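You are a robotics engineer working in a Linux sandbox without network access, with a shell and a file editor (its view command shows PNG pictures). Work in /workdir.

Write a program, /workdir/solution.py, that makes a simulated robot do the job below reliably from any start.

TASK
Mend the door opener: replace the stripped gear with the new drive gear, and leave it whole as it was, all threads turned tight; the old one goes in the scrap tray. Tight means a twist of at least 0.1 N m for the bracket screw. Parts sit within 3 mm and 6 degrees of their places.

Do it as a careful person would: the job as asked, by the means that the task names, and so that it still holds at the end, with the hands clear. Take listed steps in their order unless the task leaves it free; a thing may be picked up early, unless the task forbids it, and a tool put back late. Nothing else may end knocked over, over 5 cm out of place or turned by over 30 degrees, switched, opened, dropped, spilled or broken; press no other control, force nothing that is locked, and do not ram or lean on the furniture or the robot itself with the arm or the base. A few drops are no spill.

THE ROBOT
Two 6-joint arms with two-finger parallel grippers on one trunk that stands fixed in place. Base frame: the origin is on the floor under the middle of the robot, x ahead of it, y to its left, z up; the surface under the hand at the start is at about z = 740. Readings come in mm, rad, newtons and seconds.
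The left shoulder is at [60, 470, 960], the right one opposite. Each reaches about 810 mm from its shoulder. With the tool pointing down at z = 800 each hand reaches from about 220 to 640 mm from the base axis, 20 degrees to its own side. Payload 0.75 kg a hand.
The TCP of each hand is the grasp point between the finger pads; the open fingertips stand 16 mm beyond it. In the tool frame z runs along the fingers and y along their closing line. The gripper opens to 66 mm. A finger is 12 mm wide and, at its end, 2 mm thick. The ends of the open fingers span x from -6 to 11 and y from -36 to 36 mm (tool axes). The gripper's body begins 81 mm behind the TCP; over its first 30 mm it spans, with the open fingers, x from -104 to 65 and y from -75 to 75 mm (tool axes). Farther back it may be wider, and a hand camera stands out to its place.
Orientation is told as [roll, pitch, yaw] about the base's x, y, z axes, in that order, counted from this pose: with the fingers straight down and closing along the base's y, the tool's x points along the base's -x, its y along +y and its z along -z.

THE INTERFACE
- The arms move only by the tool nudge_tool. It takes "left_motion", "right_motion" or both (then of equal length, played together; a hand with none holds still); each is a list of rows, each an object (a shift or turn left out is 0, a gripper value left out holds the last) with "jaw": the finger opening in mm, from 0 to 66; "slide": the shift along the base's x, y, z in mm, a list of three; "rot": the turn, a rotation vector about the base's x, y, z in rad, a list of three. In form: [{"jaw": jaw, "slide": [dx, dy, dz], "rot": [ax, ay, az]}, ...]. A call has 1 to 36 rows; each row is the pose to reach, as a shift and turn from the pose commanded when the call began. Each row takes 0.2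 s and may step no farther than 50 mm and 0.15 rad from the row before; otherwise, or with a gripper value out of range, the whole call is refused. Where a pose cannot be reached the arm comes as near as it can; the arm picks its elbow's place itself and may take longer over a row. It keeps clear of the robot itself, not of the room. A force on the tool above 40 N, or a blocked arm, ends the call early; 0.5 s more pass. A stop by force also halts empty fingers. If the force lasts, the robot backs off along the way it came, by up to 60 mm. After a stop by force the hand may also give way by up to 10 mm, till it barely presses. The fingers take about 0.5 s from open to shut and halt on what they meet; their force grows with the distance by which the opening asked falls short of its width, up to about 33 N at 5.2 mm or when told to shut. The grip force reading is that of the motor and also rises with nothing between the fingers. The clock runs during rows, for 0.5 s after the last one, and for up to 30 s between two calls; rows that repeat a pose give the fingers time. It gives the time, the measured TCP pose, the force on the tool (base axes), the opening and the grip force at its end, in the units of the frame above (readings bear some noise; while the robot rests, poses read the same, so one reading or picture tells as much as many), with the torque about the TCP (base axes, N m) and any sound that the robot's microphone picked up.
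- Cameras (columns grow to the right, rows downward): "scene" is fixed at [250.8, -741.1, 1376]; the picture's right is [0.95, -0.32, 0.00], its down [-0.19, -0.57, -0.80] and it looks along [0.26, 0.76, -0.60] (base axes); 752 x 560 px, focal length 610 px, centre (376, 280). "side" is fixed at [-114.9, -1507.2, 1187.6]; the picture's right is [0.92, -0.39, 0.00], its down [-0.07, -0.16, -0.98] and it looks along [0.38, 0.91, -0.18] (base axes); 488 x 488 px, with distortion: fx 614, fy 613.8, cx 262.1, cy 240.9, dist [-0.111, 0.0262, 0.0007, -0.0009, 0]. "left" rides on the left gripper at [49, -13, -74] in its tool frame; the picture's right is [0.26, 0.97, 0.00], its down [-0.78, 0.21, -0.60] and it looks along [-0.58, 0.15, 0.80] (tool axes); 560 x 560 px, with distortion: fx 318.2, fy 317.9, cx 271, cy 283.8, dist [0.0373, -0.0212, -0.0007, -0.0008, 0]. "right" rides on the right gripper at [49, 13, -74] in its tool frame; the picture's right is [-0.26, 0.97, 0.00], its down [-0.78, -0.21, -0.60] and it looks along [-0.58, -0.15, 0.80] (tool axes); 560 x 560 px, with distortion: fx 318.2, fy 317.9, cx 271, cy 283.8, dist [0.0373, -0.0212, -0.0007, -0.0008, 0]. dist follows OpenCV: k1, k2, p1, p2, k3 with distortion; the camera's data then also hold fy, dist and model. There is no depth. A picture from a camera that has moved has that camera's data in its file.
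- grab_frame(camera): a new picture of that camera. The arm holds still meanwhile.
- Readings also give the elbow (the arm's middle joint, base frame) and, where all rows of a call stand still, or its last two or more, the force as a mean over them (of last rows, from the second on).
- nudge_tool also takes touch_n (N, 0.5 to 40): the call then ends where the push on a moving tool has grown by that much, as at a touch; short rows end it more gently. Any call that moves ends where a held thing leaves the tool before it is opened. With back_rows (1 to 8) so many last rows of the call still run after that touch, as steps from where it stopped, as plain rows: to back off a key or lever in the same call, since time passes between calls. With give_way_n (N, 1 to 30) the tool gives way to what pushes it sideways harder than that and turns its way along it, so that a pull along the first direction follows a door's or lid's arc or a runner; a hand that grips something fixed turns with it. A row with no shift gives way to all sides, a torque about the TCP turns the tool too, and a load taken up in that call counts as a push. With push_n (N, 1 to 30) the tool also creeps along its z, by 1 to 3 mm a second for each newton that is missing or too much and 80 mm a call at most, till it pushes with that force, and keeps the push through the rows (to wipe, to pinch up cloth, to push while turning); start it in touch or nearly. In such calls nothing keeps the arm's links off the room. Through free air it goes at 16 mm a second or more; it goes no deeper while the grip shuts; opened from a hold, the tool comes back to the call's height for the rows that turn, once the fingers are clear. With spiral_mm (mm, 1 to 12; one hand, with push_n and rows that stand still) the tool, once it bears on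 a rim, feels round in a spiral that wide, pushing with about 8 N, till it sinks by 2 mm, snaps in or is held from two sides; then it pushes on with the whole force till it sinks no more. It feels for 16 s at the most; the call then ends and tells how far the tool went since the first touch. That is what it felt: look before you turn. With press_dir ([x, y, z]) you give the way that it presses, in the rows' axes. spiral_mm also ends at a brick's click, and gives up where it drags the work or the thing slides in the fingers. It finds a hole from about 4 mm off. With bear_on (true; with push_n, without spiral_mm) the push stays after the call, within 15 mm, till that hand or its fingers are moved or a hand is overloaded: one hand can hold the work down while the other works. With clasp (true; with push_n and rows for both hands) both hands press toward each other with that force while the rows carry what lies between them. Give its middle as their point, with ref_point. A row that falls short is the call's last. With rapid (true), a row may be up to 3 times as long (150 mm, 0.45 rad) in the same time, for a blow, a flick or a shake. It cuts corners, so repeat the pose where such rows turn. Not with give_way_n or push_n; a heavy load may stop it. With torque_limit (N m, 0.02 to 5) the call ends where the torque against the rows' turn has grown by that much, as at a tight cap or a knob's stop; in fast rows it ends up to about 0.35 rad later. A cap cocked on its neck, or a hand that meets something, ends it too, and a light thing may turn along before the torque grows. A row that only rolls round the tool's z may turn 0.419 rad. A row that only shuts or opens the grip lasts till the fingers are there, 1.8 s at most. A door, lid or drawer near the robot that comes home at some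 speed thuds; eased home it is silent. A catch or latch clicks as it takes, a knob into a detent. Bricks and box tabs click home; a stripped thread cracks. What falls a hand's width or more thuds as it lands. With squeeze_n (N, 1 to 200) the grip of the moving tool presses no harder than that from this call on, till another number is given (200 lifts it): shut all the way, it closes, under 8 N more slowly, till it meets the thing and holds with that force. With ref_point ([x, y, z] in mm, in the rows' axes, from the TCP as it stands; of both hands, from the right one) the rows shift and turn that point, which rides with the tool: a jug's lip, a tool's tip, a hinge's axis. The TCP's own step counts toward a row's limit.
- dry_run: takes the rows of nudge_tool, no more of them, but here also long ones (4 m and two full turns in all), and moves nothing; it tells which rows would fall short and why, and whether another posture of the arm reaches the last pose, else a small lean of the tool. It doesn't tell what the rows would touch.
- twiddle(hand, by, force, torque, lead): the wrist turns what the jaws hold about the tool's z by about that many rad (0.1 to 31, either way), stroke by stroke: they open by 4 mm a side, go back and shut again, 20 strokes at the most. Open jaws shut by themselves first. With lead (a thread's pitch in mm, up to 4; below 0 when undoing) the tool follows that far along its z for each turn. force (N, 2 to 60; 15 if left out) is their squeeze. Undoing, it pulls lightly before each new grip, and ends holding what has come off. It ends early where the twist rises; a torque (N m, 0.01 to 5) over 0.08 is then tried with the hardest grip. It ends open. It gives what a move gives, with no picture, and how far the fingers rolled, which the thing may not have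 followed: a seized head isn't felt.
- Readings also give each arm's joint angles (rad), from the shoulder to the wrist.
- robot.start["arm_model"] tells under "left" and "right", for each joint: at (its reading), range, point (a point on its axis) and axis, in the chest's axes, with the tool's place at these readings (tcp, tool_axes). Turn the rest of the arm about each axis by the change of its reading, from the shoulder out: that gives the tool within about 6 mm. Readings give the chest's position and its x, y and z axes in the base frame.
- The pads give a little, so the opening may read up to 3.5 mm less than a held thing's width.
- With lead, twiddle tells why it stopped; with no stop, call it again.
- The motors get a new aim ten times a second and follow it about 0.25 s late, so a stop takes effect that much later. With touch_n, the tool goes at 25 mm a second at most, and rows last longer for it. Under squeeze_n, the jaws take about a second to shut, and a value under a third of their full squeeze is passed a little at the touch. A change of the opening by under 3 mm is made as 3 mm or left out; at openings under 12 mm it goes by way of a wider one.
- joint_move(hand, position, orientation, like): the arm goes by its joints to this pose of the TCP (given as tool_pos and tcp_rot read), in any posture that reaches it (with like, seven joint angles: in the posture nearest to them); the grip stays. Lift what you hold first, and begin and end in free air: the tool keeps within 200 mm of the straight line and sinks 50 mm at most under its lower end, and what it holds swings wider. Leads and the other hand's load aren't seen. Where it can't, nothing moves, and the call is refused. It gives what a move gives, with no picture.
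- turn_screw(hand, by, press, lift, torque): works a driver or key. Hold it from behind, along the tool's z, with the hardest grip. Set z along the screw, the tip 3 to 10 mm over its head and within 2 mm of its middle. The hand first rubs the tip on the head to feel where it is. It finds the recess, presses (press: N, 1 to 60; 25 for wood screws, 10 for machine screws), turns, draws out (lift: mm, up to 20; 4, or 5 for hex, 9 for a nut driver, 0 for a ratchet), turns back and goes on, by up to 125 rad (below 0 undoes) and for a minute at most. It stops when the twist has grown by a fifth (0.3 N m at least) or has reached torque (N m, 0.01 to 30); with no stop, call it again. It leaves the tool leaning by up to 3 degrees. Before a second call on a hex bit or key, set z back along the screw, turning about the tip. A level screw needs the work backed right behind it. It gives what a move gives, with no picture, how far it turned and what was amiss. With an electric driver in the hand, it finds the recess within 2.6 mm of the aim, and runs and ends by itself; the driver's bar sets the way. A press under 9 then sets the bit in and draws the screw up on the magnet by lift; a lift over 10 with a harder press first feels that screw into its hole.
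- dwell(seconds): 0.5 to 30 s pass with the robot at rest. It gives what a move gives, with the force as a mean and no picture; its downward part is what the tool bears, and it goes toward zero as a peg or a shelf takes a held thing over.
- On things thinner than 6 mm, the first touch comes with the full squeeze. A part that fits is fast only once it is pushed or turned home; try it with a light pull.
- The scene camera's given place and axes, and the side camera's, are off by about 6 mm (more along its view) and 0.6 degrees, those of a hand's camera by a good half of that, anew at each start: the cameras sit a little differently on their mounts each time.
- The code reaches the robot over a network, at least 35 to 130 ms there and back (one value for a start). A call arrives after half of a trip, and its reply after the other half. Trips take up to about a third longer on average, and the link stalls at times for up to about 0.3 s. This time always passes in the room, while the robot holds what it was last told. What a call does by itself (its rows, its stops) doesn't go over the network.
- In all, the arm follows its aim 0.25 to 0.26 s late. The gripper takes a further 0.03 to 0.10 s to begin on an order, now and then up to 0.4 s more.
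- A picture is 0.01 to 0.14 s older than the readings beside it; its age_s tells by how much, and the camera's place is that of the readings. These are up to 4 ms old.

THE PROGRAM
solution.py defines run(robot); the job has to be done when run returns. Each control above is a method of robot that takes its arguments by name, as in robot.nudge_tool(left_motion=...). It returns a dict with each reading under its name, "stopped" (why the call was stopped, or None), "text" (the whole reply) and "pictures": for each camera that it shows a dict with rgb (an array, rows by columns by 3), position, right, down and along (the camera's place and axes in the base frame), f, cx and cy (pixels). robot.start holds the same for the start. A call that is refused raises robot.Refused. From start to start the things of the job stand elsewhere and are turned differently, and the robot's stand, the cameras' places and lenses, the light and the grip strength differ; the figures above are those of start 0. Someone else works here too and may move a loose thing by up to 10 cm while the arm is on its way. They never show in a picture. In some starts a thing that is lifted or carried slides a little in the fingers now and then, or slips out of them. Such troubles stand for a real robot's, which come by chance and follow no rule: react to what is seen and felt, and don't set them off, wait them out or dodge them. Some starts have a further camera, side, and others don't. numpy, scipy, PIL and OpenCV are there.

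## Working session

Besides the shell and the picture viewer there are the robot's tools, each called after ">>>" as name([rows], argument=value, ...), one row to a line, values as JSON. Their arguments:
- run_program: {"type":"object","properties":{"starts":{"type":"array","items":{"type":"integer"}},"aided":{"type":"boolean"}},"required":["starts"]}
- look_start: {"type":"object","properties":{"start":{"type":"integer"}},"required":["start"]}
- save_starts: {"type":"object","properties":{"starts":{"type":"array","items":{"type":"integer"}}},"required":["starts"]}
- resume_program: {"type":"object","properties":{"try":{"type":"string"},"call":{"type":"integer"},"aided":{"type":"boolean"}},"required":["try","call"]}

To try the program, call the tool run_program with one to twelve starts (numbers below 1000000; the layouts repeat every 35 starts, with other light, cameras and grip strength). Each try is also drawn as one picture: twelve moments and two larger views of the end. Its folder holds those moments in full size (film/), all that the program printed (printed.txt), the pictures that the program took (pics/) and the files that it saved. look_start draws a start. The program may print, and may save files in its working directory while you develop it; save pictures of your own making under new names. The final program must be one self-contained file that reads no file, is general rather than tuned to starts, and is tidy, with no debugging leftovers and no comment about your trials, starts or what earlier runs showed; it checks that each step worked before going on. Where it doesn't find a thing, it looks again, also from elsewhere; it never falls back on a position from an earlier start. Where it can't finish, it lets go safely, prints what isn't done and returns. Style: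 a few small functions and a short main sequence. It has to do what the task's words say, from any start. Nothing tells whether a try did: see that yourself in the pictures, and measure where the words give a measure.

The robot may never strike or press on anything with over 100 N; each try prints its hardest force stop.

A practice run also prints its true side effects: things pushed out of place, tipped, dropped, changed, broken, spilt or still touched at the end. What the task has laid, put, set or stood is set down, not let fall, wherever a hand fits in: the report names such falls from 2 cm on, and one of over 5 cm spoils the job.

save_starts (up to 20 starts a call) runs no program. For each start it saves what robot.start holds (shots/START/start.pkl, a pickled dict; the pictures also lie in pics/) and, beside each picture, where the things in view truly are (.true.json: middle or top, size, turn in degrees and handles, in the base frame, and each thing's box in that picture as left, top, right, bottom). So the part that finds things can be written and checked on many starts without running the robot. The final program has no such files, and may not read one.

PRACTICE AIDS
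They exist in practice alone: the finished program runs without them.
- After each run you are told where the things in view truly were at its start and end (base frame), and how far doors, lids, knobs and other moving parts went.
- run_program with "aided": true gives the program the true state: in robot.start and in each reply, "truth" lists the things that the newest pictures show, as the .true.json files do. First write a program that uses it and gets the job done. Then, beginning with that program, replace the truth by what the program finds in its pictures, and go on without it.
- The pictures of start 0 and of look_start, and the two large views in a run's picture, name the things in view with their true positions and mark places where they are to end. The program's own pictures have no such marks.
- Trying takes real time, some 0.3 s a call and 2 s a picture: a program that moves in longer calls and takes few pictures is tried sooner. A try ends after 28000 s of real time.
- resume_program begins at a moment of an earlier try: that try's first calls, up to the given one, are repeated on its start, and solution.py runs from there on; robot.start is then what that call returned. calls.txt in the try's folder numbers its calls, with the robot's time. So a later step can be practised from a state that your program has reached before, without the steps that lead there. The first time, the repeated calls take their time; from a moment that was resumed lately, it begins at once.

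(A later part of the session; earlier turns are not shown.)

View /workdir/dev/a.png

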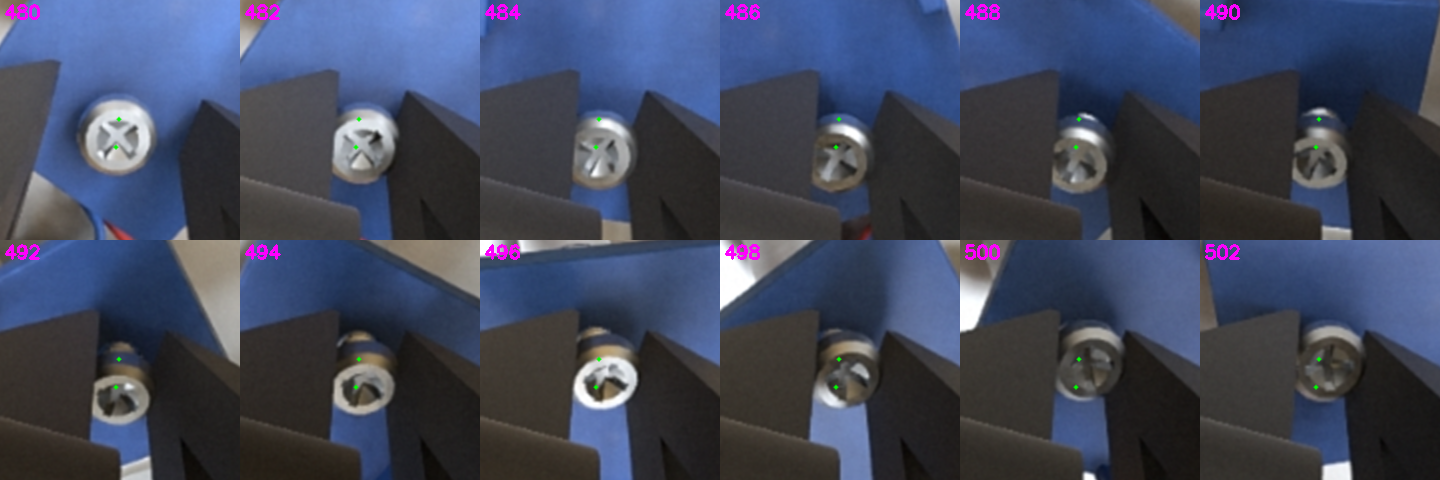

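```bash
cd /workdir/dev; ls; wc -l p/*; cat p/c_arm.py
```

```text
a.png
b.png
ba0.py
ba1.py
core.py
core_old.py
e1.py
e10.py
e11.py
e12.py
e13.py
e14.py
e15.py
e16.py
e17.py
e18.py
e19.py
e2.py
e20.py
e21.py
e22.py
e3.py
e4.py
e5.py
e6.py
e7.py
e8.py
e9.py
ed.py
f0.py
f1.py
f2.py
final_058.py
fits.pkl
fs.py
g1.py
g10.py
g11.py
g12.py
g2.py
g3.py
g4.py
g5.py
g6.py
g7.py
g8.py
g9.py
harness.py
hist.py
k1.py
k2.py
kin.py
la.py
last.py
lg.py
mk.py
mp.py
nt.py
p
p_050
p_052
p_057
plot.py
s1.png
s2.png
s3.png
sid.py
sl.py
sm.py
sw.py
t1.py
t2.py
t3.py
t4.py
t5.py
t6.py
t7.py
t8.py
t9.py
tl.sh
tool.py
tr.py
util.py
v2.py
v3.py
vis.py
vw.py
x.py
x1.py
x2.py
x20.py
x21.py
x30.py
xlib.py
  299 p/a_vision.py
   93 p/b_things.py
  325 p/c_arm.py
  118 p/d_bench.py
   75 p/e_move.py
  139 p/f_carry.py
   65 p/g_screws.py
  162 p/h_driver.py
   95 p/harness.py
   60 p/y_main.py
   23 p/z_run.py
 1454 total
# ---------------------------------------------------------------- the arms

TIPS = np.array([2.5, 0, 16])
FINGERS = np.array([(2, 28, 8, 9), (2, -28, 8, 9), (2, 0, 8, 9), (0, 38, -30, 22), (0, -38, -30, 22)], float)
BODY = np.array([(0, 50, -85, 28), (0, -50, -85, 28), (47, 0, -84, 25), (-80, 0, -105, 28), (-45, 0, -110, 28),
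                 (0, 0, -135, 45), (0, 0, -195, 42)], float)


def finger_outline(gap):
    parts = []
    for s in (-1, 1):
        near, far = np.array([8.9, s * (gap / 2 + 1.3), 16]), np.array([-1.2, s * gap / 2, 16])
        back, flank = np.array([-14.7, s * 4.1, -40]), np.array([4., s * 9.05, -20])
        parts += [line(far + [1, 0, 0], far + [9, 0, 0], (0, -s, 0), -LIGHT, 0, .5),
                  line(far + .05 * back, far + .9 * back, (0, -s, 0), -LIGHT, 0, 2.5),
                  line(near + .1 * flank, near + .8 * flank, (1, 0, .5), -LIGHT, 0, 1.6)]
    return np.vstack(parts)


def finger_bulk(gap, side):
    corners = np.array([(-1.2, 0, 16), (8.9, 0, 16), (8.9, 1.5, 16), (-27, 7, -55), (17, 7, -55), (18, 24, -30),
                        (-20, 40, -45)])
    return (corners + [0, gap / 2, 0]) * [1, side, 1]


class Arm:
    """An arm's model, that model's errors as learnt from pictures, and the arm's moves."""
    JOINTS = [0, 1, 3, 4, 5, 6]
    FRICTION = np.array([.003, .015, .003, .002, .002, .002])
    REACH, LOWEST = 592, 1.2

    def __init__(self, bench, name):
        self.bench, self.name, self.side = bench, name, 1 if name == 'left' else -1
        model, chest = bench.now['arm_model'][name], np.array(bench.now['chest position'])
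        self.zero, axes, points = (np.array(model[key])[self.JOINTS] for key in ('at', 'axis', 'point'))
        self.axes, self.points = axes / norm(axes, axis=1)[:, None], points + chest
        self.rest = pose(model['tcp'] + chest, turn(turn_of(np.transpose(model['tool_axes']))))
        self.shoulder = self.points[1]
        self.picture = bench.now['pictures'][name]
        self.mount = inv(self.reading()) @ View(self.picture).T
        self.bias, self.doubt = np.zeros(9), spread(.02, .04, .04, .06, .05, .02, 10, 10, 4)
        self.sag, self.seen_at = np.array([0, .018, .006, 0, 0, 0]), self.joints()
        self.aim, self.load = None, None
        self.home = pose((300, 400 * self.side, 1060), pointing(0))

    def get(self, key):
        return np.array(self.bench.now[f'{self.name}_{key}'])

    def joints(self):
        return self.get('joint angles')[self.JOINTS]

    def wrist(self):
        return self.joints()[5] * np.sign(self.axes[5] @ self.rest[:3, 2])

    def reading(self):
        return pose(self.get('tool_pos'), Rotation.from_euler('xyz', self.get('tcp_rot')).as_matrix() @ DOWN)

    def forward(self, q):
        """The model's tool pose and Jacobian at the joint angles q."""
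        T, axes, points = np.eye(4), [], []
        for axis, point, R in zip(self.axes, self.points, turn(self.axes * (q - self.zero)[:, None])):
            axes.append(T[:3, :3] @ axis)
            points.append(apply(T, point))
            T = T @ pose(point - R @ point, R)
        T = T @ self.rest
        return T, np.vstack([np.cross(axes, T[:3, 3] - points).T, np.transpose(axes)])

    def reading_at(self, q):
        return self.forward(q)[0] @ inv(self.forward(self.joints())[0]) @ self.reading()

    @staticmethod
    def without(J, joint, gap):
        """The turns of the other joints that close the gap; the tool's lean gives way."""
        weight = np.array([1, 1, 1, 30, 30, 30.])
        return np.linalg.lstsq(np.delete(J, joint, 1) * weight[:, None], gap * weight, rcond=None)[0]

    def joints_at(self, reading, q):
        T = reading @ inv(self.reading()) @ self.forward(self.joints())[0]
        for _ in range(60):
            now, J = self.forward(q)
            d = np.linalg.solve(J, gap_to(now, T))
            if q[2] + d[2] < .1:
                d = np.insert(self.without(J, 2, gap_to(now, T) - J[:, 2] * (.1 - q[2])), 2, .1 - q[2])
            q = q + d / max(1., abs(d).max() / .3)
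            if abs(d).max() < 1e-5:
                break
        return q

    def true(self, q=None):
        """Where the tool really is at the joint readings q."""
        return pose(self.bias[6:]) @ self.reading_at((self.joints() if q is None else q) + self.bias[:6])

    def solve(self, T, q, shoulder=None):
        """Joint readings near q for the true pose T, if need be with the shoulder's angle given."""
        q = self.joints_at(pose(-self.bias[6:]) @ T, q + self.bias[:6]) - self.bias[:6]
        if shoulder is not None or q[1] > self.LOWEST:
            q[1] = shoulder or self.LOWEST
            for _ in range(4):
                q += np.insert(self.without(self.forward(q + self.bias[:6])[1], 1, gap_to(self.true(q), T)), 1, 0)
        return q

    # seeing

    def calibrate(self, least):
        """Correct the camera's mount from the outline of the fingers."""
        view, E = View(self.bench.picture(self.name), self.mount), finger_outline(self.get('finger_gap'))
        T, good, _ = best_fit(fit(view, E, np.eye(4), PINCH, spread(5, 5, 5, .005, .005, .005), pose(p), (7, 5, 3, 2, 2), 4)
                              for p in itertools.product(range(-10, 11, 4), repeat=3))
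        say('calibrate', self.name, T[:3, 3], good)  #D
        if good > least:
            self.mount = inv(T) @ self.mount
        return good > least

    def masked(self, tool, load):
        """The last picture as a view from this pose of the tool, less what the fingers and the load hide."""
        view = View(self.picture, tool @ self.mount)
        for side in (-1, 1):
            view = view.without(apply(tool, finger_bulk(self.get('finger_gap'), side)))
        return view.without(apply(tool @ load.held, load.hull)) if load else view

    def view(self, of_load=False):
        """A new picture. Where it shows the opener, that corrects the arm's model."""
        self.picture, where = self.bench.picture(self.name), self.bench.opener.T
        located = where is not None and self.locate(self.masked(self.true(), self.load), self.bench.landmarks(), where)
        view = self.masked(self.true(), None if of_load else self.load)
        view.located = located
        self.bench.note(self, view)  #D
        return view

    def locate(self, view, E, where):
        q, tool = self.joints(), self.true()
        drift = .0005 + abs(q - self.seen_at)[[0, 1, 2, 2, 2, 5]] * [.012, .012, .012, .012, .012, .0024]
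        doubt = self.doubt + spread(*drift, .2, .2, .2)
        H = np.hstack([self.forward(q + self.bias[:6])[1], np.eye(6)[:, :3]])
        S = H @ doubt @ H.T + spread(.1, .1, .1, .001, .001, .001)
        guesses = sweep(view, E, where, 60, 3, 4) if np.trace(S[:3, :3]) > 16 else []
        T, good, left = best_fit(fit(view, E, where, tool[:3, 3], S, guess) for guess in guesses + [where])
        target, gain = where @ inv(T) @ tool, doubt @ H.T @ inv(S)
        say('  locate', self.name, gap_to(tool, target)[:3], np.degrees(gap_to(tool, target)[3:]), good, np.sqrt(np.diag(left))[:3])  #D
        if good < min(.42 + .015 * norm((target - tool)[:3, 3]), .75):
            return False
        for _ in range(3):
            self.bias = self.bias + gain @ gap_to(self.true(), target)
        self.doubt, self.seen_at = doubt - gain @ (S - left) @ gain.T, q
        return True

    # planning

    def stretch(self, T):
        """From the shoulder to the wrist."""
        return T[:3, 3] - 200 * T[:3, 2] - self.shoulder

    def twist(self, T):
        """The hand's yaw, counted from the arm's own heading."""
        return heading(turn(-UP * heading(self.stretch(T))) @ np.cross(T[:3, 1], UP))

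    def between(self, A, B, shares):
        """Poses on the straight way from A to B, turning the way that the wrist can."""
        yaw = UP * (self.twist(B) - self.twist(A) + heading(self.stretch(B)) - heading(self.stretch(A)))
        rest = turn_of(turn(-yaw) @ B[:3, :3] @ A[:3, :3].T)
        return [pose(A[:3, 3] * (1 - s) + B[:3, 3] * s, turn(yaw * s) @ turn(rest * s) @ A[:3, :3]) for s in shares]

    def within_reach(self, T, spare=12):
        v = self.stretch(T)
        excess = 1 - np.sqrt((self.REACH - spare) ** 2 - v[2] ** 2) / norm(v[:2])
        return pose(-max(excess, 0) * v * [1, 1, 0]) @ T

    def clearance(self, T, whole=True):
        """How far the forearm and the hand stay from all things; if whole, also the fingers and their load."""
        v = self.stretch(T)
        rise = UP - v * v[2] / (v @ v)
        elbow = v / 2 + rise / norm(rise) * np.sqrt(max(303 ** 2 - v @ v / 4, 0))
        balls = np.vstack([BODY, FINGERS]) if whole else BODY
        if whole and self.load:
            balls = np.vstack([balls, np.pad(apply(self.load.held, self.load.bulk), ((0, 0), (0, 1)))])
        P = np.vstack([apply(T, balls[:, :3]), self.shoulder + np.linspace(v, elbow, 7)])
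        return (self.bench.distance(P, self.load) - np.r_[balls[:, 3], np.full(7, 32)]).min()

    def room(self, T, whole=True):
        return min(self.clearance(T, whole), 3 * (self.REACH - norm(self.stretch(T))))

    def over(self, T, least=30):
        """The lowest pose above T from which the hand can move sideways."""
        return next((raised(T, h) for h in range(least, 220, 5) if self.clearance(raised(T, h)) > 10), raised(T, least))

    def route(self, A, B):
        """The lowest clear way from A to B."""
        best, enough = (-np.inf, None), min(self.room(A) - 1, self.room(B) - 1, 15)
        for z in range(TABLE + 40, 1120, 30):
            stops = [A, *(self.within_reach(raised(T, z - T[2, 3])) for T in (A, B) if T[2, 3] < z), B]
            room = min(self.room(T) for P, Q in zip(stops, stops[1:])
                       for T in self.between(P, Q, np.linspace(0, 1, 3 + int(norm(gap_to(P, Q)[:3]) / 20))))
            best = max(best, (room, stops), key=first)
            if room >= enough:
                break
        say('  route', self.name, [T[:3, 3].round() for T in best[1]], 'room', best[0], enough)  #D
        return best[1][1:]

    # moving

    def sync(self):
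        """Command the pose that the arm is in, so that the commanded pose is known."""
        self.aim = self.reading_at(self.joints() - self.sag)
        self.bench.call('joint_move', hand=self.name, position=self.aim[:3, 3].tolist(),
                        orientation=Rotation.from_matrix(self.aim[:3, :3] @ DOWN).as_euler('xyz').tolist(),
                        like=np.insert(self.joints(), 2, 0).tolist())

    def send(self, steps, jaw=None, **options):
        """Play shifts and turns from the commanded pose. Tells whether they ran to their end."""
        grip = {} if jaw is None else {'jaw': jaw}
        rows = [dict(slide=d[:3].tolist(), rot=d[3:].tolist(), **grip) for d in steps]
        reply = self.bench.call('nudge_tool', **{self.name + '_motion': rows}, **options)
        stopped = reply['stopped'] or 'out of reach' in reply['text']
        self.aim = moved(self.aim, steps[-1])
        if stopped:
            say('STOPPED', stopped, self.true()[:3, 3], self.get('finger_gap'))  #D
            self.sync()
        return not stopped

    def go(self, T, step=25., stiff=False, free=True):
        """Move straight to the true pose T, leading each joint by its sag and friction."""
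        start, now = self.joints(), self.true()
        half = self.between(now, T, [.5])[0]
        n = int(max(1, np.ceil(norm(gap_to(now, T)[:3]) / step), np.ceil(norm(gap_to(now, half)[3:]) / .055)))
        shares = np.r_[.5, 1:n, n - .3, n - .08, n] / n if n > 1 else [1]
        aims, q, way = [], start, np.zeros(6)
        for P in self.between(now, T, shares):
            last, q = q, self.solve(P, q, start[1] if stiff else None)
            way = np.clip(way + (q - last) / .004, -1, 1)
            aims.append(self.reading_at(q - self.sag + self.FRICTION * way))
        if not self.follow(aims + aims[-1:]):
            return False
        if free:
            off = self.joints() - self.joints_at(self.aim, self.joints())
            slid = (abs(way) == 1) & ((self.joints() - start) * way > .005)
            seen = np.where(slid, off + self.FRICTION * way, np.clip(self.sag, off - self.FRICTION, off + self.FRICTION))
            self.sag = self.sag + .3 * (seen - self.sag)
        return True

    def follow(self, aims):
        d = gap_to(self.aim, aims[0])
        n = int(max(norm(d[:3]) / 45, norm(d[3:]) / .14)) + 1
        aims = [moved(self.aim, d * k / n) for k in range(1, n)] + aims
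        return all(self.send([gap_to(self.aim, A) for A in aims[k:k + 24]]) for k in range(0, len(aims), 24))

    def settle(self, T, tolerance=1., tries=3):
        for _ in range(tries):
            d = gap_to(self.true(), T)
            if norm(d[:3] * [1, 1, .6]) > tolerance or norm(d[3:]) > .025:
                self.go(T, stiff=abs(self.solve(T, self.joints())[1] - self.joints()[1]) < .015)

    def travel(self, T):
        """Go to T round all that is known to stand in the way. The other arm makes room first."""
        for arm in self.bench.arms:
            if arm is not self and arm.true()[1, 3] * arm.side < 350:
                arm.travel_alone(arm.home)
        self.bench.working = self
        self.travel_alone(T)

    def travel_alone(self, T):
        for stop in self.route(self.true(), T):
            if not self.go(stop, 25 if self.load else 35):
                raise Missed(f'the {self.name} arm was stopped on its way')

    def roll(self, angle, wait=0, sink=0, **options):
        """Wait so many rows, bear down, and turn the hand while the wrist keeps the fingertips in place."""
        steps, wrist = [np.zeros(6)] * wait, apply(self.aim, (0, 0, -200))
        for a in np.linspace(0, angle, int(abs(angle) / .4) + 2):
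            T = self.aim @ level((0, 0, 0), a)
            swing = turn(np.cross(apply(T, TIPS) - wrist, apply(self.aim, TIPS) - wrist) / 216 ** 2)
            steps.append(gap_to(self.aim, pose(wrist - UP * sink, swing) @ pose(-wrist) @ T))
        return self.send(steps, **options)

    def jaw(self, gap, rows=2, **options):
        return self.send([np.zeros(6)] * rows, gap, **options)

    def holds(self):
        return abs(self.get('finger_gap') - self.load.width) < 3.2

    def check_grip(self):
        if not self.holds():
            raise Missed(f'the {self.load.name} is not in the hand')

    def land(self, point, goal, clear, depth):
        """Sink by the shoulder alone while the wrist steers a point of the hand over the goal.

        The point stays clear above the goal until it is centred; then it is led to that depth below it.
        """
        for left in range(20, -1, -1):
            q, tool, step = self.joints(), self.true(), np.zeros(6)
            J, miss = self.forward(q + self.bias[:6])[1], goal - apply(tool, point)
            J = J[:3] + np.cross(J[3:].T, tool[:3, :3] @ point).T
            say('    land', -miss)  #D
            centred = bool(not left or norm(miss[:2]) < .5 and -miss[2] < clear + 1.5)
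            step[1] = (miss[2] - depth if centred else np.clip(miss[2] + clear, -4, 0)) / J[2, 1]
            step[3:5] = np.linalg.solve(J[:2, 3:5], miss[:2] - J[:2, 1] * step[1] if centred else .8 * miss[:2])
            aim = self.joints_at(self.aim, q)
            self.follow([self.reading_at(aim + step * share) for share in (.25, .5, .75) * centred + (1, 1, 1)])
            self.check_grip()
            if centred:
                say('    landed', apply(self.true(), point) - goal, self.get('ft_force'), 20 - left)  #D
                return

    def ease(self, T, way):
        """Go up (way 1) or down to T in short steps, and rock the load where it binds. Tells whether it got there."""
        rock, left = 2, way * (T - self.true())[2, 3]
        while left > 4.5 and rock < 6 and self.holds():
            self.go(raised(T, -way * max(left - 14, -3)), 5, free=False)
            say('   ease', gap_to(T, self.true())[:3], self.get('ft_force'))  #D
            if way * (T - self.true())[2, 3] > max(left - 4, 4.5):
                rock, y = rock + .7, self.true()[:3, 1]
                self.send([np.r_[rock * (np.cross(y, UP) * np.sin(a) + .4 * y * np.sin(2 * a)),
                                 self.load.play * (UP * np.sin(2 * a) + .3 * y * np.sin(3 * a))]
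                           for a in np.linspace(0, 2 * np.pi, 17)[1:]])
                say('    rock', gap_to(T, self.true())[:3], self.get('ft_force'))  #D
            left = way * (T - self.true())[2, 3]
        self.check_grip()
        return left < 4.5

    def press(self, force):
        """Push down in small steps until the tool bears that force or something snaps home."""
        for _ in range(force):
            if self.get('ft_force')[2] > force or 'snap' in self.bench.heard:
                break
            self.send([np.r_[-3 * UP, 0, 0, 0]])
```

```bash
cd /workdir/dev; cat p/g_screws.py p/y_main.py p/z_run.py p/harness.py; cat mp.py
```

```text
# ---------------------------------------------------------------- turning a screw by hand

RISE, PITCH, STROKE = 6, 1, 2.8


def leaning(arm, p, angle):
    """The pose with the fingertips at p and the wrist at that angle, leaning outward no more than the reach needs."""
    poses = [pose(p, pointing(heading(p - arm.shoulder), tilt)) for tilt in np.arange(0, .3, .01)]
    T = next((T for T in poses if norm(arm.stretch(T @ pose(-UP * TIPS))) < 584), poses[-1])
    return T @ level((0, 0, 0), angle) @ pose(-TIPS)


def head_height(arm, seated):
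    """How far a screw's head stands over its seat, as seen from two sides."""
    arm.jaw(30, 1)
    arm.go(leaning(arm, seated + UP * 25, arm.wrist()), free=False)
    for angles in ((-1.3, 1.3), (.8, -.8)):
        T, doubt, seen = pose(seated + UP * RISE / 2), spread(1, 1, 4, .01, .01, .01), 0
        for angle in angles:
            arm.roll(angle - arm.wrist())
            view = arm.view()
            T, good, doubt = fit(view, HEAD, T, T[:3, 3], doubt, reaches=(8, 5, 3, 2, 2))
            seen += view.located * good
            say('  head', T[:3, 3] - seated, good, view.located); tell(arm.bench, 'bracket screw')  #D
        if seen > 1.4:
            return T[2, 3] - seated[2]
    raise Missed('a screw is not in its hole')


def stroke(arm, p, way):
    """Pinch a head with the fingertips at p and roll it, lightly inward if way is 1. Tells whether the pinch held."""
    arm.jaw(21, 1)
    for _ in range(3):
        arm.go(leaning(arm, p + UP * 9, arm.wrist()), free=False)
        arm.roll(-way * STROKE - arm.wrist())
        arm.go(leaning(arm, p, arm.wrist()), 5, free=False)
        if norm((apply(arm.true(), TIPS) - p)[:2]) < 1.6:
            break
    a = apply(arm.true(), TIPS) - p  #D
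    arm.roll(way * STROKE - arm.wrist(), wait=4, sink=4, jaw=0, squeeze_n=12 if way > 0 else 200)
    say('  stroke', a, apply(arm.true(), TIPS) - p, arm.get('ft_force'), arm.get('finger_gap'))  #D
    if arm.get('finger_gap') < 8:
        arm.go(raised(arm.true(), 12), free=False)
    return arm.get('finger_gap') > 8


def spin(bench, name, way):
    """Run a screw in to its seat (way 1) or out of its thread (way -1) with the fingers.

    The head's height halfway tells how many strokes are left; one more is added to be sure.
    """
    seated = apply(bench.opener.T, SCREWS[name])
    arm, finished = bench.nearest(pose(seated)), False
    arm.jaw(30, 1)
    arm.travel(leaning(arm, seated + UP * 25, 0))
    arm.view()
    for _ in range(8):
        height = head_height(arm, seated)
        left = max(height if way > 0 else RISE - height, 0)
        if left < 1.2 and finished:
            return
        strokes = 4 if left > 4.5 else int(left / PITCH * np.pi / STROKE) + 2
        held = all([stroke(arm, seated - UP, way) for _ in range(strokes)])
        finished = left <= 4.5 and (held or way > 0)
    raise Failed(f'the {name} screw does not turn')
# ---------------------------------------------------------------- the job

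def park(bench, part, *riders):
    move(bench, part, bare_place(bench, part, *riders))


def lay_on(bench, part, base, height):
    move(bench, part, raised(base.T, height), base)


def take_off_bracket(bench):
    """Lay the bracket on the parked sprocket, so that its screws hang free. If they still hold it, undo them further."""
    try:
        lay_on(bench, bench.bracket, bench.sprocket, bench.sprocket.height)
    except Stuck:
        for name in SCREWS:
            spin(bench, name, -1)
        raise


def refit(bench, part):
    lay_on(bench, part, bench.opener, part.seat)


def go_home(bench):
    for arm in bench.arms:
        arm.travel_alone(arm.home)


def attempt(bench, action, *arguments):
    """Do one step, and start it over after a miss."""
    for tries_left in range(6, -1, -1):
        try:
            if tries_left < 6:
                recover(bench)
            return action(bench, *arguments)
        except (Missed, bench.robot.Refused) as trouble:
            say('MISSED', trouble)  #D
            if not tries_left:
                raise Failed(trouble) from trouble


def plan(bench):
    return [('find the things', survey),
            ('take off the cap', park, bench.cap),
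            ('take off the sprocket', park, bench.sprocket, bench.bracket),
            ('undo the left screw', spin, 'left', -1),
            ('undo the right screw', spin, 'right', -1),
            ('take off the bracket', take_off_bracket),
            ('put the stripped gear in the tray', lay_on, bench.old, bench.tray, 4),
            ('fit the new gear', refit, bench.new),
            ('put the bracket back', refit, bench.bracket),
            ('run in the right screw', spin, 'right', 1),
            ('run in the left screw', spin, 'left', 1),
            ('tighten the right screw', tighten, 'right'),
            ('tighten the left screw', tighten, 'left'),
            ('put the screwdriver back', return_driver),
            ('put the sprocket back', refit, bench.sprocket),
            ('put the cap back', refit, bench.cap),
            ('clear the hands', go_home)]
def give_up(bench):
    """Set down what is held, and take the hands clear."""
    arm = bench.holder()
    try:
        if arm and arm.load is bench.driver:
            attempt(bench, return_driver)
        elif arm:
            attempt(bench, park, arm.load)
        go_home(bench)
    except (Failed, bench.robot.Refused) as trouble:
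        print(f'The hands are not clear: {trouble}')


def run(robot):
    bench = Bench(robot)
    steps = plan(bench)
    for done, (_, action, *arguments) in enumerate(steps):
        try:
            attempt(bench, action, *arguments)
        except Failed as trouble:
            print(f'Stopped: {trouble}. Not done:', ', '.join(text for text, *_ in steps[done:]))
            return give_up(bench)
    print('The new gear is in, and the opener is whole again.')


# ---- development harness
import zlib, base64, pickle, traceback, time
np.set_printoptions(precision=2, suppress=True, linewidth=220)
DEV = {}


def say(*a):
    a = ['%4d %5.0f' % (DEV['n'], DEV['bench'].now['clock']), *[('%.2f' % x if isinstance(x, float) else x) for x in a]]
    print(*a, file=open('say.txt', 'a'))
    if str(a[1]).startswith(('## end', '## FAIL')):
        print(*a)


def tell(bench, *names):
    """truth as the newest reply has it"""
    for t in DEV.get('truth', []):
        if any(n in t['name'] for n in names):
            say('   *', t['name'], t.get('centre'), t.get('yaw'), t.get('tilt'))


def run(robot):
    import copy
    states, log, notes = {}, [], []
    DEV['n'] = 0

    def keep(step):
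        b = DEV['bench']
        robot_, b.robot = b.robot, None
        now, b.now = b.now, {k: v for k, v in b.now.items() if k not in ('pictures', 'truth', 'text', 'arm_model')}
        if step >= 0 or DEV['n'] not in states:
            states[DEV['n']] = zlib.compress(pickle.dumps((step, DEV['n'], dump(b))))
        b.robot, b.now = robot_, now

    def dump(b):
        things = {k: {a: getattr(t, a) for a in ('T', 'held', 'grip', 'places', 'misses') if hasattr(t, a)} for k, t in b.things.items()}
        arms = [{k: v for k, v in a.__dict__.items() if k not in ('bench', 'load', 'picture')} for a in b.arms]
        loads = [[k for k, t in b.things.items() if t is a.load] for a in b.arms]
        return things, arms, loads, np.packbits(b.table), b.now

    plain = Bench.call

    def call(self, name, **kw):
        keep(-1)
        DEV['n'] += 1
        reply = plain(self, name, **kw)
        if 'truth' in reply:
            DEV['truth'] = reply['truth']
        log.append((DEV['n'], name, kw, {k: v for k, v in reply.items() if k != 'pictures'}))
        return reply

    def note(self, arm, view):
        pic = dict(rgb=cv2.imencode('.png', view.rgb[..., :3].astype(np.uint8))[1], f=view.f, c=view.c, dist=view.dist, T=view.T,
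                   hidden=np.packbits(view.hidden))
        notes.append(dict(n=DEV['n'], cam=arm.name if arm else 'scene', pic=pic, tool=arm.true() if arm else None,
                          gap=arm.get('finger_gap') if arm else None, truth=DEV.get('truth'),
                          things={k: (t.T, t.held) for k, t in self.things.items()}))
    Bench.call, Bench.note = call, note
    first = 0
    if STATE:
        first, DEV['n'], (things, arms, loads, table, now) = pickle.loads(zlib.decompress(base64.b64decode(STATE)))
        init, Arm.__init__ = Arm.__init__, lambda self, bench, name: None
        bench = Bench(robot)
        for k, d in things.items():
            bench.things[k].__dict__.update(d)
        for a, d, load in zip(bench.arms, arms, loads):
            a.__dict__.update(d, bench=bench, load=bench.things[load[0]] if load else None)
        bench.table = np.unpackbits(table)[:bench.table.size].reshape(bench.table.shape).astype(bool)
        if 'left_tool_pos' not in bench.now:
            bench.now = now
    else:
        bench = Bench(robot)
    DEV['bench'] = bench
    k = first
    try:
        steps = plan(bench)
        for k, (text, action, *args) in enumerate(steps):
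            if 0 <= first <= k < LAST:
                keep(k)
                say('##', k, text)
                t0 = time.process_time()
                attempt(bench, action, *args)
        k = min(LAST, len(steps))
        if first >= 0: keep(k)
        say('## end', k, 'cpu', time.process_time())
        if 'extra' in globals():
            extra(bench)
    except Exception:
        print(traceback.format_exc().splitlines()[-1]); say(traceback.format_exc())
        say('## FAILED in', k)
    finally:
        pickle.dump(log, open('log.pkl', 'wb'))
        pickle.dump(notes, open('notes.pkl', 'wb'))
        pickle.dump(states, open('states.pkl', 'wb'))
"""mp.py [last=N] [from=RUN:START:STEP|cCALL] [x=extra] [final]"""
import zlib,sys,pickle,base64,glob,re
o=dict(a.split('=') if '=' in a else (a,1) for a in sys.argv[1:]); state=None
src='\n\n'.join(open(f).read().rstrip('\n')+'\n' for f in sorted(glob.glob('/workdir/dev/p/[a-y]_*.py')))
if 'final' in o:
    src=''.join(l for l in src.splitlines(True) if not l.rstrip().endswith('#D'))+'\n\n'+open('/workdir/dev/p/z_run.py').read()
else:
    if 'from' in o:
        r,st,k=o['from'].split(':'); d=glob.glob(f'/workdir/runs/{int(r):03d}_start{st}')[0]
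        n,s=[(n,s) for n,s in pickle.load(open(d+'/states.pkl','rb')).items() if (n==int(k[1:]) if k[0]=='c' else pickle.loads(zlib.decompress(s))[0]==int(k))][0]
        state=base64.b64encode(s if k[0]!='c' and 'step' not in o else zlib.compress(pickle.dumps((int(o.get('step',-1)),*pickle.loads(zlib.decompress(s))[1:])))).decode(); print('resume',d.split('/')[-1],'call',n)
    if 'x' in o: src+='\n\n'+open(f"/workdir/dev/{o['x']}.py").read()
    src+=open('/workdir/dev/p/harness.py').read()+f"\nSTATE = {state!r}\nLAST = {o.get('last',99)}\n"
open(o.get('out','/workdir/solution.py'),'w').write(src); compile(src,'s','exec')
```

```bash
cd /workdir/dev; cat p/b_things.py p/d_bench.py p/e_move.py
```

```text
# ---------------------------------------------------------------- the things
# Each frame has its origin in the middle of the thing's underside; the opener's lies under its shaft.

PLATE = np.vstack([
    line((-60.3, -90, 18), (-60.3, 200, 18), (-1, 0, 0), BLUE, 2),
    line((-60, -90.1, 18), (105, -90.1, 18), (0, -1, 0), BLUE, 2, 4),
    line((-60, 200.9, 18), (105, 200.9, 18), (0, 1, 0), BLUE, 2, 4),
    line((105.1, -90, 48.7), (105.1, 120, 48.7), (1, 0, 0), BLUE),
    line((-75.5, -105, 13), (-75.5, 216, 13), (-1, 0, 0), WOOD, 0, 6),
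    line((-75, -105.4, 13), (119, -105.4, 13), (0, -1, 0), WOOD, 0, 6),
    line((-75, 216.3, 13), (119, 216.3, 13), (0, 1, 0), WOOD, 0, 6)])
BRACKET = oblong(20, 72, 3.5, BLUE, 3.5, step=2)
BRACKET = BRACKET[abs(BRACKET[:, 1]) > 43]
POSTS = np.vstack([ring(3, 71, -LIGHT, n=12, at=(0, y)) for y in (-58, 58)])
SCREWS = {'left': (0, 58, 77.5), 'right': (0, -58, 77.5)}
HEAD = ring(5.4, 0, -BLUE, n=16)
FITTINGS = np.vstack([ring(13, 85, -BLUE), *(placed(HEAD, pose(p)) for p in SCREWS.values())])
HOLE = ring(4.5, 0, -LIGHT, n=16)
PINCH = np.array([2., 0, 10])
HOLSTER = pose((0, -60, 5))


class Thing:
    """What a thing looks like, how it is held, and where it is."""
    grain, bridge, turns, phases, sure, shown, play = .1, 6, 2, (0,), .6, .5, .14
    detail, standoff, T, held, misses = None, 15, None, None, 0

    def __init__(self, name, size, edges, colour, mark, **more):
        self.name, self.edges, self.colour, self.mark = name, edges, colour, np.array(mark)
        x, y, z = np.array(size) / [2, 2, 1]
        self.patch, self.height, self.boxes, self.round = size[:2], z, [(-x, -y, 0, x, y, z)], x == y
        self.hull = turned((x, 0), (x, z / 2), (x / 2, z)) if self.round else list(itertools.product((-x, x), (-y, y), (0, z)))
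        self.bulk = np.array([(a * x, b * y, 0) for a in (-1, 0, 1) for b in (-1, -.5, 0, .5, 1)
                              if not self.round or a * a + b * b < 1.3])
        self.__dict__.update(more)

    def fit(self, view, T, shift, tilt, reaches=(10, 7, 5, 3, 2, 2), axes=np.eye(3), height=0):
        """The pose near T that fits best, and how well. Shift and tilt are the doubts along and about the axes."""
        edges, grain = self.detail if self.detail and max(shift) < 5 else (self.edges, self.grain)
        view, axes = view.coarser(T[:3, 3], grain), np.kron(np.eye(2), axes)
        doubt = axes @ spread(*shift, *tilt, .1) @ axes.T
        found, good, _ = best_fit(fit(view, edges, T @ level((0, 0, 0), phase), apply(T, UP * height), doubt,
                                      reaches=reaches) for phase in self.phases)
        if self.round:
            found = found @ level((0, 0, 0), -heading((inv(T) @ found)[:, 0]))
        return found, good * min(1, view.shows(lay(view, edges, found)[1]).mean() / self.shown)

    def guesses(self, view, z):
        """Poses at the height z that the patches of the thing's colour suggest."""
        for patch in view.patches(self.colour, z + self.mark[2], self.patch, self.bridge):
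            for yaw in np.linspace(0, 2 * np.pi, 1 if self.round else self.turns, endpoint=False):
                T = patch @ level((0, 0, 0), yaw) @ pose(-self.mark)
                yield T if self.round else level(sweep(view, self.edges, T, 21, count=1)[0][:3, 3], heading(T[:, 0]))

    def search(self, view, z=TABLE, near=None, radius=np.inf):
        """The best fit of the thing, upright at the height z."""
        guesses = [T for T in self.guesses(view, z) if near is None or norm((T - near)[:2, 3]) < radius]
        if near is not None:
            guesses = [T for T in guesses if self.round or T[:2, 0] @ near[:2, 0] > 0]
            guesses += [pose((x, y, 0)) @ near for x, y in ((0, 0), (18, 18), (18, -18), (-18, 18), (-18, -18))]
        return best_fit(self.fit(view, T, (20, 20, 6), (.02, .02)) for T in guesses)

    def grips(self):
        """Poses of the hand in the frame of the thing: tilted more and more about the closing line."""
        ways = [(0, 1)] if self.round else [(side * np.pi / 2, sign) for side in (-1, 1) for sign in (-1, 1)]
        return [pose(UP * self.pinch, pointing(yaw, sign * tilt)) @ pose(-PINCH)
                for yaw, sign in ways for tilt in np.arange(0, .6 if self.round else .36, .07)]


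def make_things():
    bore = ring(6.3, 30, -LIGHT, n=12)
    gear = dict(mark=(0, 0, 12), grain=1.5, seat=34, pinch=22, width=28.4,
                detail=(np.vstack([bore, ring(28.2, 13.5, -LIGHT, n=32)]), .6))
    holes = [ring(3.2, 70, -LIGHT, n=8, at=(0, y)) for y in (5, 55)]
    return dict(
        opener=Thing('opener', (40, 144, 0), np.vstack([PLATE, placed(BRACKET, pose(UP * 72))]), blue, (0, 0, 77),
                     bridge=70, sure=.5,
                     boxes=[(-76, -106, 0, 119, 217, 20), (98, -90, 0, 108, 200, 50), (0, 85, 0, 90, 200, 92),
                            (-55, 95, 0, -5, 195, 55), (-22, -72, 0, 22, 72, 82), (-25, -25, 0, 25, 25, 119)]),
        cap=Thing('shaft cap', (25, 25, 17), ring(11.45, 17, RED, 17), red, (0, 0, 12),
                  grain=.5, seat=102, pinch=11, width=22.4),
        sprocket=Thing('sprocket', (48, 48, 17), toothed(20, 25.7, 12, 4, DARK, 4), grey, (0, 0, 3),
                       grain=.6, phases=(0, .13, .26, .39), seat=85, pinch=14, width=22.4),
        bracket=Thing('bracket', (40, 144, 14), BRACKET, blue, (0, 0, 5),
                      grain=.4, bridge=30, play=.02, seat=72, pinch=7, width=39.8),
        old=Thing('stripped gear', (71, 71, 30), ring(34, 13, WOOD, 13, 48), yellow, **gear),
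        new=Thing('new gear', (71, 71, 30), np.vstack([bore, ring(34, 13, WHITE, 13, 48)]), white, **gear),
        tray=Thing('scrap tray', (110, 130, 28), oblong(55, 65, 28, RED, 28, 14), red, (0, 0, 20), grain=1.5, turns=1,
                   shown=.4, standoff=130),
        block=Thing('screwdriver block', (70, 162, 70), np.vstack([oblong(35, 81, 70, PALE, 0, 3), *holes]), yellow,
                    (0, -60, 197), patch=(34, 34), turns=24, grain=1, sure=.7, shown=.9),
        driver=Thing('screwdriver', (44, 44, 207), None, yellow, (0, 0, 195), width=24, play=.1,
                     bulk=np.outer(np.arange(0, 200, 20), UP), hull=turned((10, 97), (16, 110), (16, 135))))
# ---------------------------------------------------------------- the bench

PLATFORM = 180, 838


class Bench:
    """The robot, the things before it, and the bare table as far as it has been seen."""

    def __init__(self, robot):
        self.robot, self.now, self.things = robot, robot.start, make_things()
        self.__dict__.update(self.things)
        self.left, self.right = self.arms = Arm(self, 'left'), Arm(self, 'right')
        self.working, self.heard, self.table = self.right, '', np.zeros(MAP.shape[:2], bool)

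    def call(self, name, **arguments):
        reply = getattr(self.robot, name)(**arguments)
        if 'left_tool_pos' in reply:
            self.now, self.heard = reply, f"{self.heard} {reply.get('heard', '')}".strip()
        return reply

    def picture(self, camera):
        return self.call('grab_frame', camera=camera)['pictures'][camera]

    def distance(self, P, *ignored):
        """How far the points P are from the nearest thing, or from the robot's own platform."""
        least = norm(np.maximum(P[:, ::2] - PLATFORM, 0), axis=1)
        for thing in self.things.values():
            if thing.T is not None and thing not in ignored:
                p = ((P - thing.T[:3, 3]) @ thing.T[:3, :3])[:, None]
                low, high = np.hsplit(np.array(thing.boxes), 2)
                d = np.maximum(low - p, p - high)
                least = np.minimum(least, (norm(np.maximum(d, 0), axis=2) + np.minimum(d.max(2), 0)).min(1))
        return least

    def nearest(self, T):
        return min(self.arms, key=lambda arm: norm(T[:3, 3] - arm.shoulder))

    def holder(self):
        return next((arm for arm in self.arms if arm.load), None)

    def on_shaft(self, T):
        return norm((T - self.opener.T)[:2, 3]) < 8 and T[2, 3] > TABLE + 25

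    def seat(self, part):
        return raised(self.opener.T, part.seat)

    def landmarks(self):
        """The opener's outline: with the bracket while that is on, and its fittings while the screwdriver is out."""
        if any(arm.load is self.driver for arm in self.arms):
            return np.vstack([self.opener.edges, FITTINGS])
        return self.opener.edges if self.bracket.T is not None and self.on_shaft(self.bracket.T) else np.vstack([PLATE, POSTS])

    def scene(self):
        view = View(self.picture('scene'))
        self.note(None, view)  #D
        return view

    def lookouts(self, thing):
        """Pictures from ever more places, those nearest to the thing's last place first."""
        yield self.scene()
        places = [(arm, pose((330, y * arm.side, 1050), pointing(0, tilt)))
                  for y in (130, 400, 260) for arm in self.arms for tilt in (0, .45)]
        if thing.T is not None:
            places.sort(key=lambda place: abs(place[1][1, 3] - thing.T[1, 3]))
        for arm, T in places:
            arm.travel(T)
            yield arm.view()
            yield self.scene()

    def find(self, thing, views=()):
        """Find a thing that stands on the table, in these views or else in new ones."""
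        for view in itertools.chain(views, self.lookouts(thing)):
            self.map_table(view)
            T, good = thing.search(view)
            say('find', thing.name, None if T is None else T[:3, 3], good)  #D
            if good > thing.sure:
                thing.T = raised(flat(T), TABLE - T[2, 3])
                return
        raise Failed(f'the {thing.name} was not found')

    def map_table(self, view):
        self.table |= cv2.morphologyEx(brown(*view.plan(TABLE)).astype(np.uint8), cv2.MORPH_CLOSE, np.ones((7, 7))) > 0


def orient(bench, arm):
    """Fit an arm's model to the opener from high above it. Gives that view."""
    arm.doubt = arm.doubt + spread(*[.005] * 6, 2, 2, 2)
    for shift in ((-50, 0, 290), (-90, 40, 290), (-30, -40, 290), (-70, 0, 290)):
        arm.travel(arm.within_reach(pose(apply(bench.opener.T, shift) + [0, 30 * arm.side, 0], pointing(0))))
        view = arm.view()
        if view.located:
            return view
    raise Failed(f'the {arm.name} hand does not see the opener')


def survey(bench):
    """Find all things, and fit each arm's model to the opener."""
    views = [View(bench.now['pictures']['scene'])]
    for arm in bench.arms:
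        arm.sync()
        arm.go(pose([*arm.true()[:2, 3], arm.home[2, 3]], pointing(0)), 35)
        for x, y, least in ((0, 0, .9), (80, 0, .85), (40, 70, .8), (40, -70, .7)):
            arm.go(pose((x, y, 0)) @ arm.home, 35)
            if arm.calibrate(least):
                break
        else:
            raise Failed(f'the {arm.name} camera does not see its fingers')
    views.append(bench.scene())
    bench.find(bench.opener, views)
    for part in (bench.cap, bench.sprocket, bench.bracket, bench.old):
        part.T = bench.seat(part)
    for arm in bench.arms:
        views.insert(0, orient(bench, arm))
    for view in views:
        bench.map_table(view)
    for thing in (bench.block, bench.tray, bench.new):
        bench.find(thing, views)
    bench.driver.T = bench.block.T @ HOLSTER
# ---------------------------------------------------------------- choosing a grip and a place

def stance(arm, part, grip, T, any_yaw):
    """The cost of holding a part at T with this grip, and the part's pose at the best yaw."""
    bench, best = arm.bench, (np.inf, T)
    ahead = heading(T[:3, 3] - arm.shoulder) - heading(-grip[:, 0])
    lift = TABLE + 130 - T[2, 3] if bench.on_shaft(T) else 40
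    for option in [level(T[:3, 3], ahead + yaw) for yaw in sorted(np.arange(-5, 6) * .35, key=abs)] if any_yaw else [T]:
        hand = option @ grip
        cost = 50 * lean(hand) + 4 * arm.twist(hand) ** 2 + .3 * max(norm(arm.stretch(hand)) - 565, 0)
        if cost < best[0] and abs(arm.twist(hand)) < 2.3 and norm(arm.stretch(raised(hand, lift))) < arm.REACH:
            room = min(arm.room(hand, False), arm.room(raised(hand, lift), False))
            if not bench.on_shaft(T) and not part.round:
                room = min(room, bench.distance(apply(option, part.bulk - UP * 15), part, bench.sprocket).min() - 8)
            best = min(best, (cost + 2 * max(15 - room, 0) + 6 * max(3 - room, 0), option), key=first)
    return best


def holds(bench, part, goal=None):
    """Ways to hold a part where it is, or at a goal: the cost, the arm, the grip and the part's pose."""
    if goal is None and part.T is None:
        return [(0, bench.holder(), part.grip, None)]
    pairs = [(bench.holder(), part.grip)] if part.T is None else itertools.product(bench.arms, part.grips())
    T, any_yaw = (part.T, part.round) if goal is None else (goal, part.round or not bench.on_shaft(goal))
    return [(cost, arm, grip, P) for arm, grip in pairs for cost, P in [stance(arm, part, grip, T, any_yaw)]]


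def free_spot(bench, part, *trips):
    """The cost and pose of the best bare place for the part.

    Each further trip to that place names a part, its height there, and the holds at the trip's other end.
    """
    inside = 2 * cv2.distanceTransform(bench.table.astype(np.uint8), cv2.DIST_L2, 3)[::6, ::6].ravel()
    P = np.c_[MAP[::6, ::6].reshape(-1, 2), np.full(len(inside), TABLE)]
    P = P[(inside > 42) & (bench.distance(P, part) > part.patch[0] / 2 + 20)]
    trips = [(thing, z, sorted(ways, key=first)) for thing, z, ways in [(part, 0, holds(bench, part)), *trips]]
    best = 1e5, None
    for p in sorted(P, key=lambda p: norm(p - bench.opener.T[:3, 3])):
        away = p - bench.opener.T[:3, 3]
        cost = norm(away) / 12 + max(away[0], 0) / 6 + sum(ways[0][0] for _, _, ways in trips)
        for thing, z, ways in trips:
            extra = np.inf
            for there, arm, grip, _ in ways:
                if there < ways[0][0] + min(extra, best[0] - cost, 30):
                    extra = min(extra, there - ways[0][0] + stance(arm, thing, grip, level(p + UP * z), True)[0])
            cost += min(extra, 1e6)
        best = min(best, (cost, level(p)), key=first)
    say('free spot', part.name, best[0], None if best[1] is None else best[1][:3, 3])  #D
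    return best


def choose(bench, part, goal):
    """The arm, the grip and the part's two poses for one trip to the goal, or to a stop on the way."""
    def cheapest(goal):
        return min(((a[0] + b[0], *a[1:], b[3]) for a, b in zip(holds(bench, part), holds(bench, part, goal))), key=first)

    cost, *way = cheapest(goal)
    if part.round and part.T is None and (cost > 90 or part.misses % 3 == 0):
        cost, *way = cheapest(bare_place(bench, part))
    elif part.round and part.T is not None and cost > 50:
        relay, stop = free_spot(bench, part, (part, 0, holds(bench, part, goal)))
        if relay < cost - 10 and norm((stop - part.T)[:3, 3]) > 30:
            cost, *way = cheapest(stop)
    say('choose', part.name, way[0].name, 'cost', cost, 'tilt', np.degrees(lean(way[1])), *[f'{T[:3, 3].round()} {way[0].twist(T @ way[1]):.2f} {way[0].clearance(T @ way[1], False):.0f}' for T in way[2:] if T is not None])  #D
    if cost == np.inf:
        raise Failed(f'the {part.name} is out of reach')
    return way


def bare_place(bench, part, *riders):
    """A place on the table for a part, where the riders can later be laid on it."""
    _, place = free_spot(bench, part, *((rider, part.height, holds(bench, rider)) for rider in riders))
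    if place is None:
        raise Failed(f'there is no room for the {part.name}')
    return place
```

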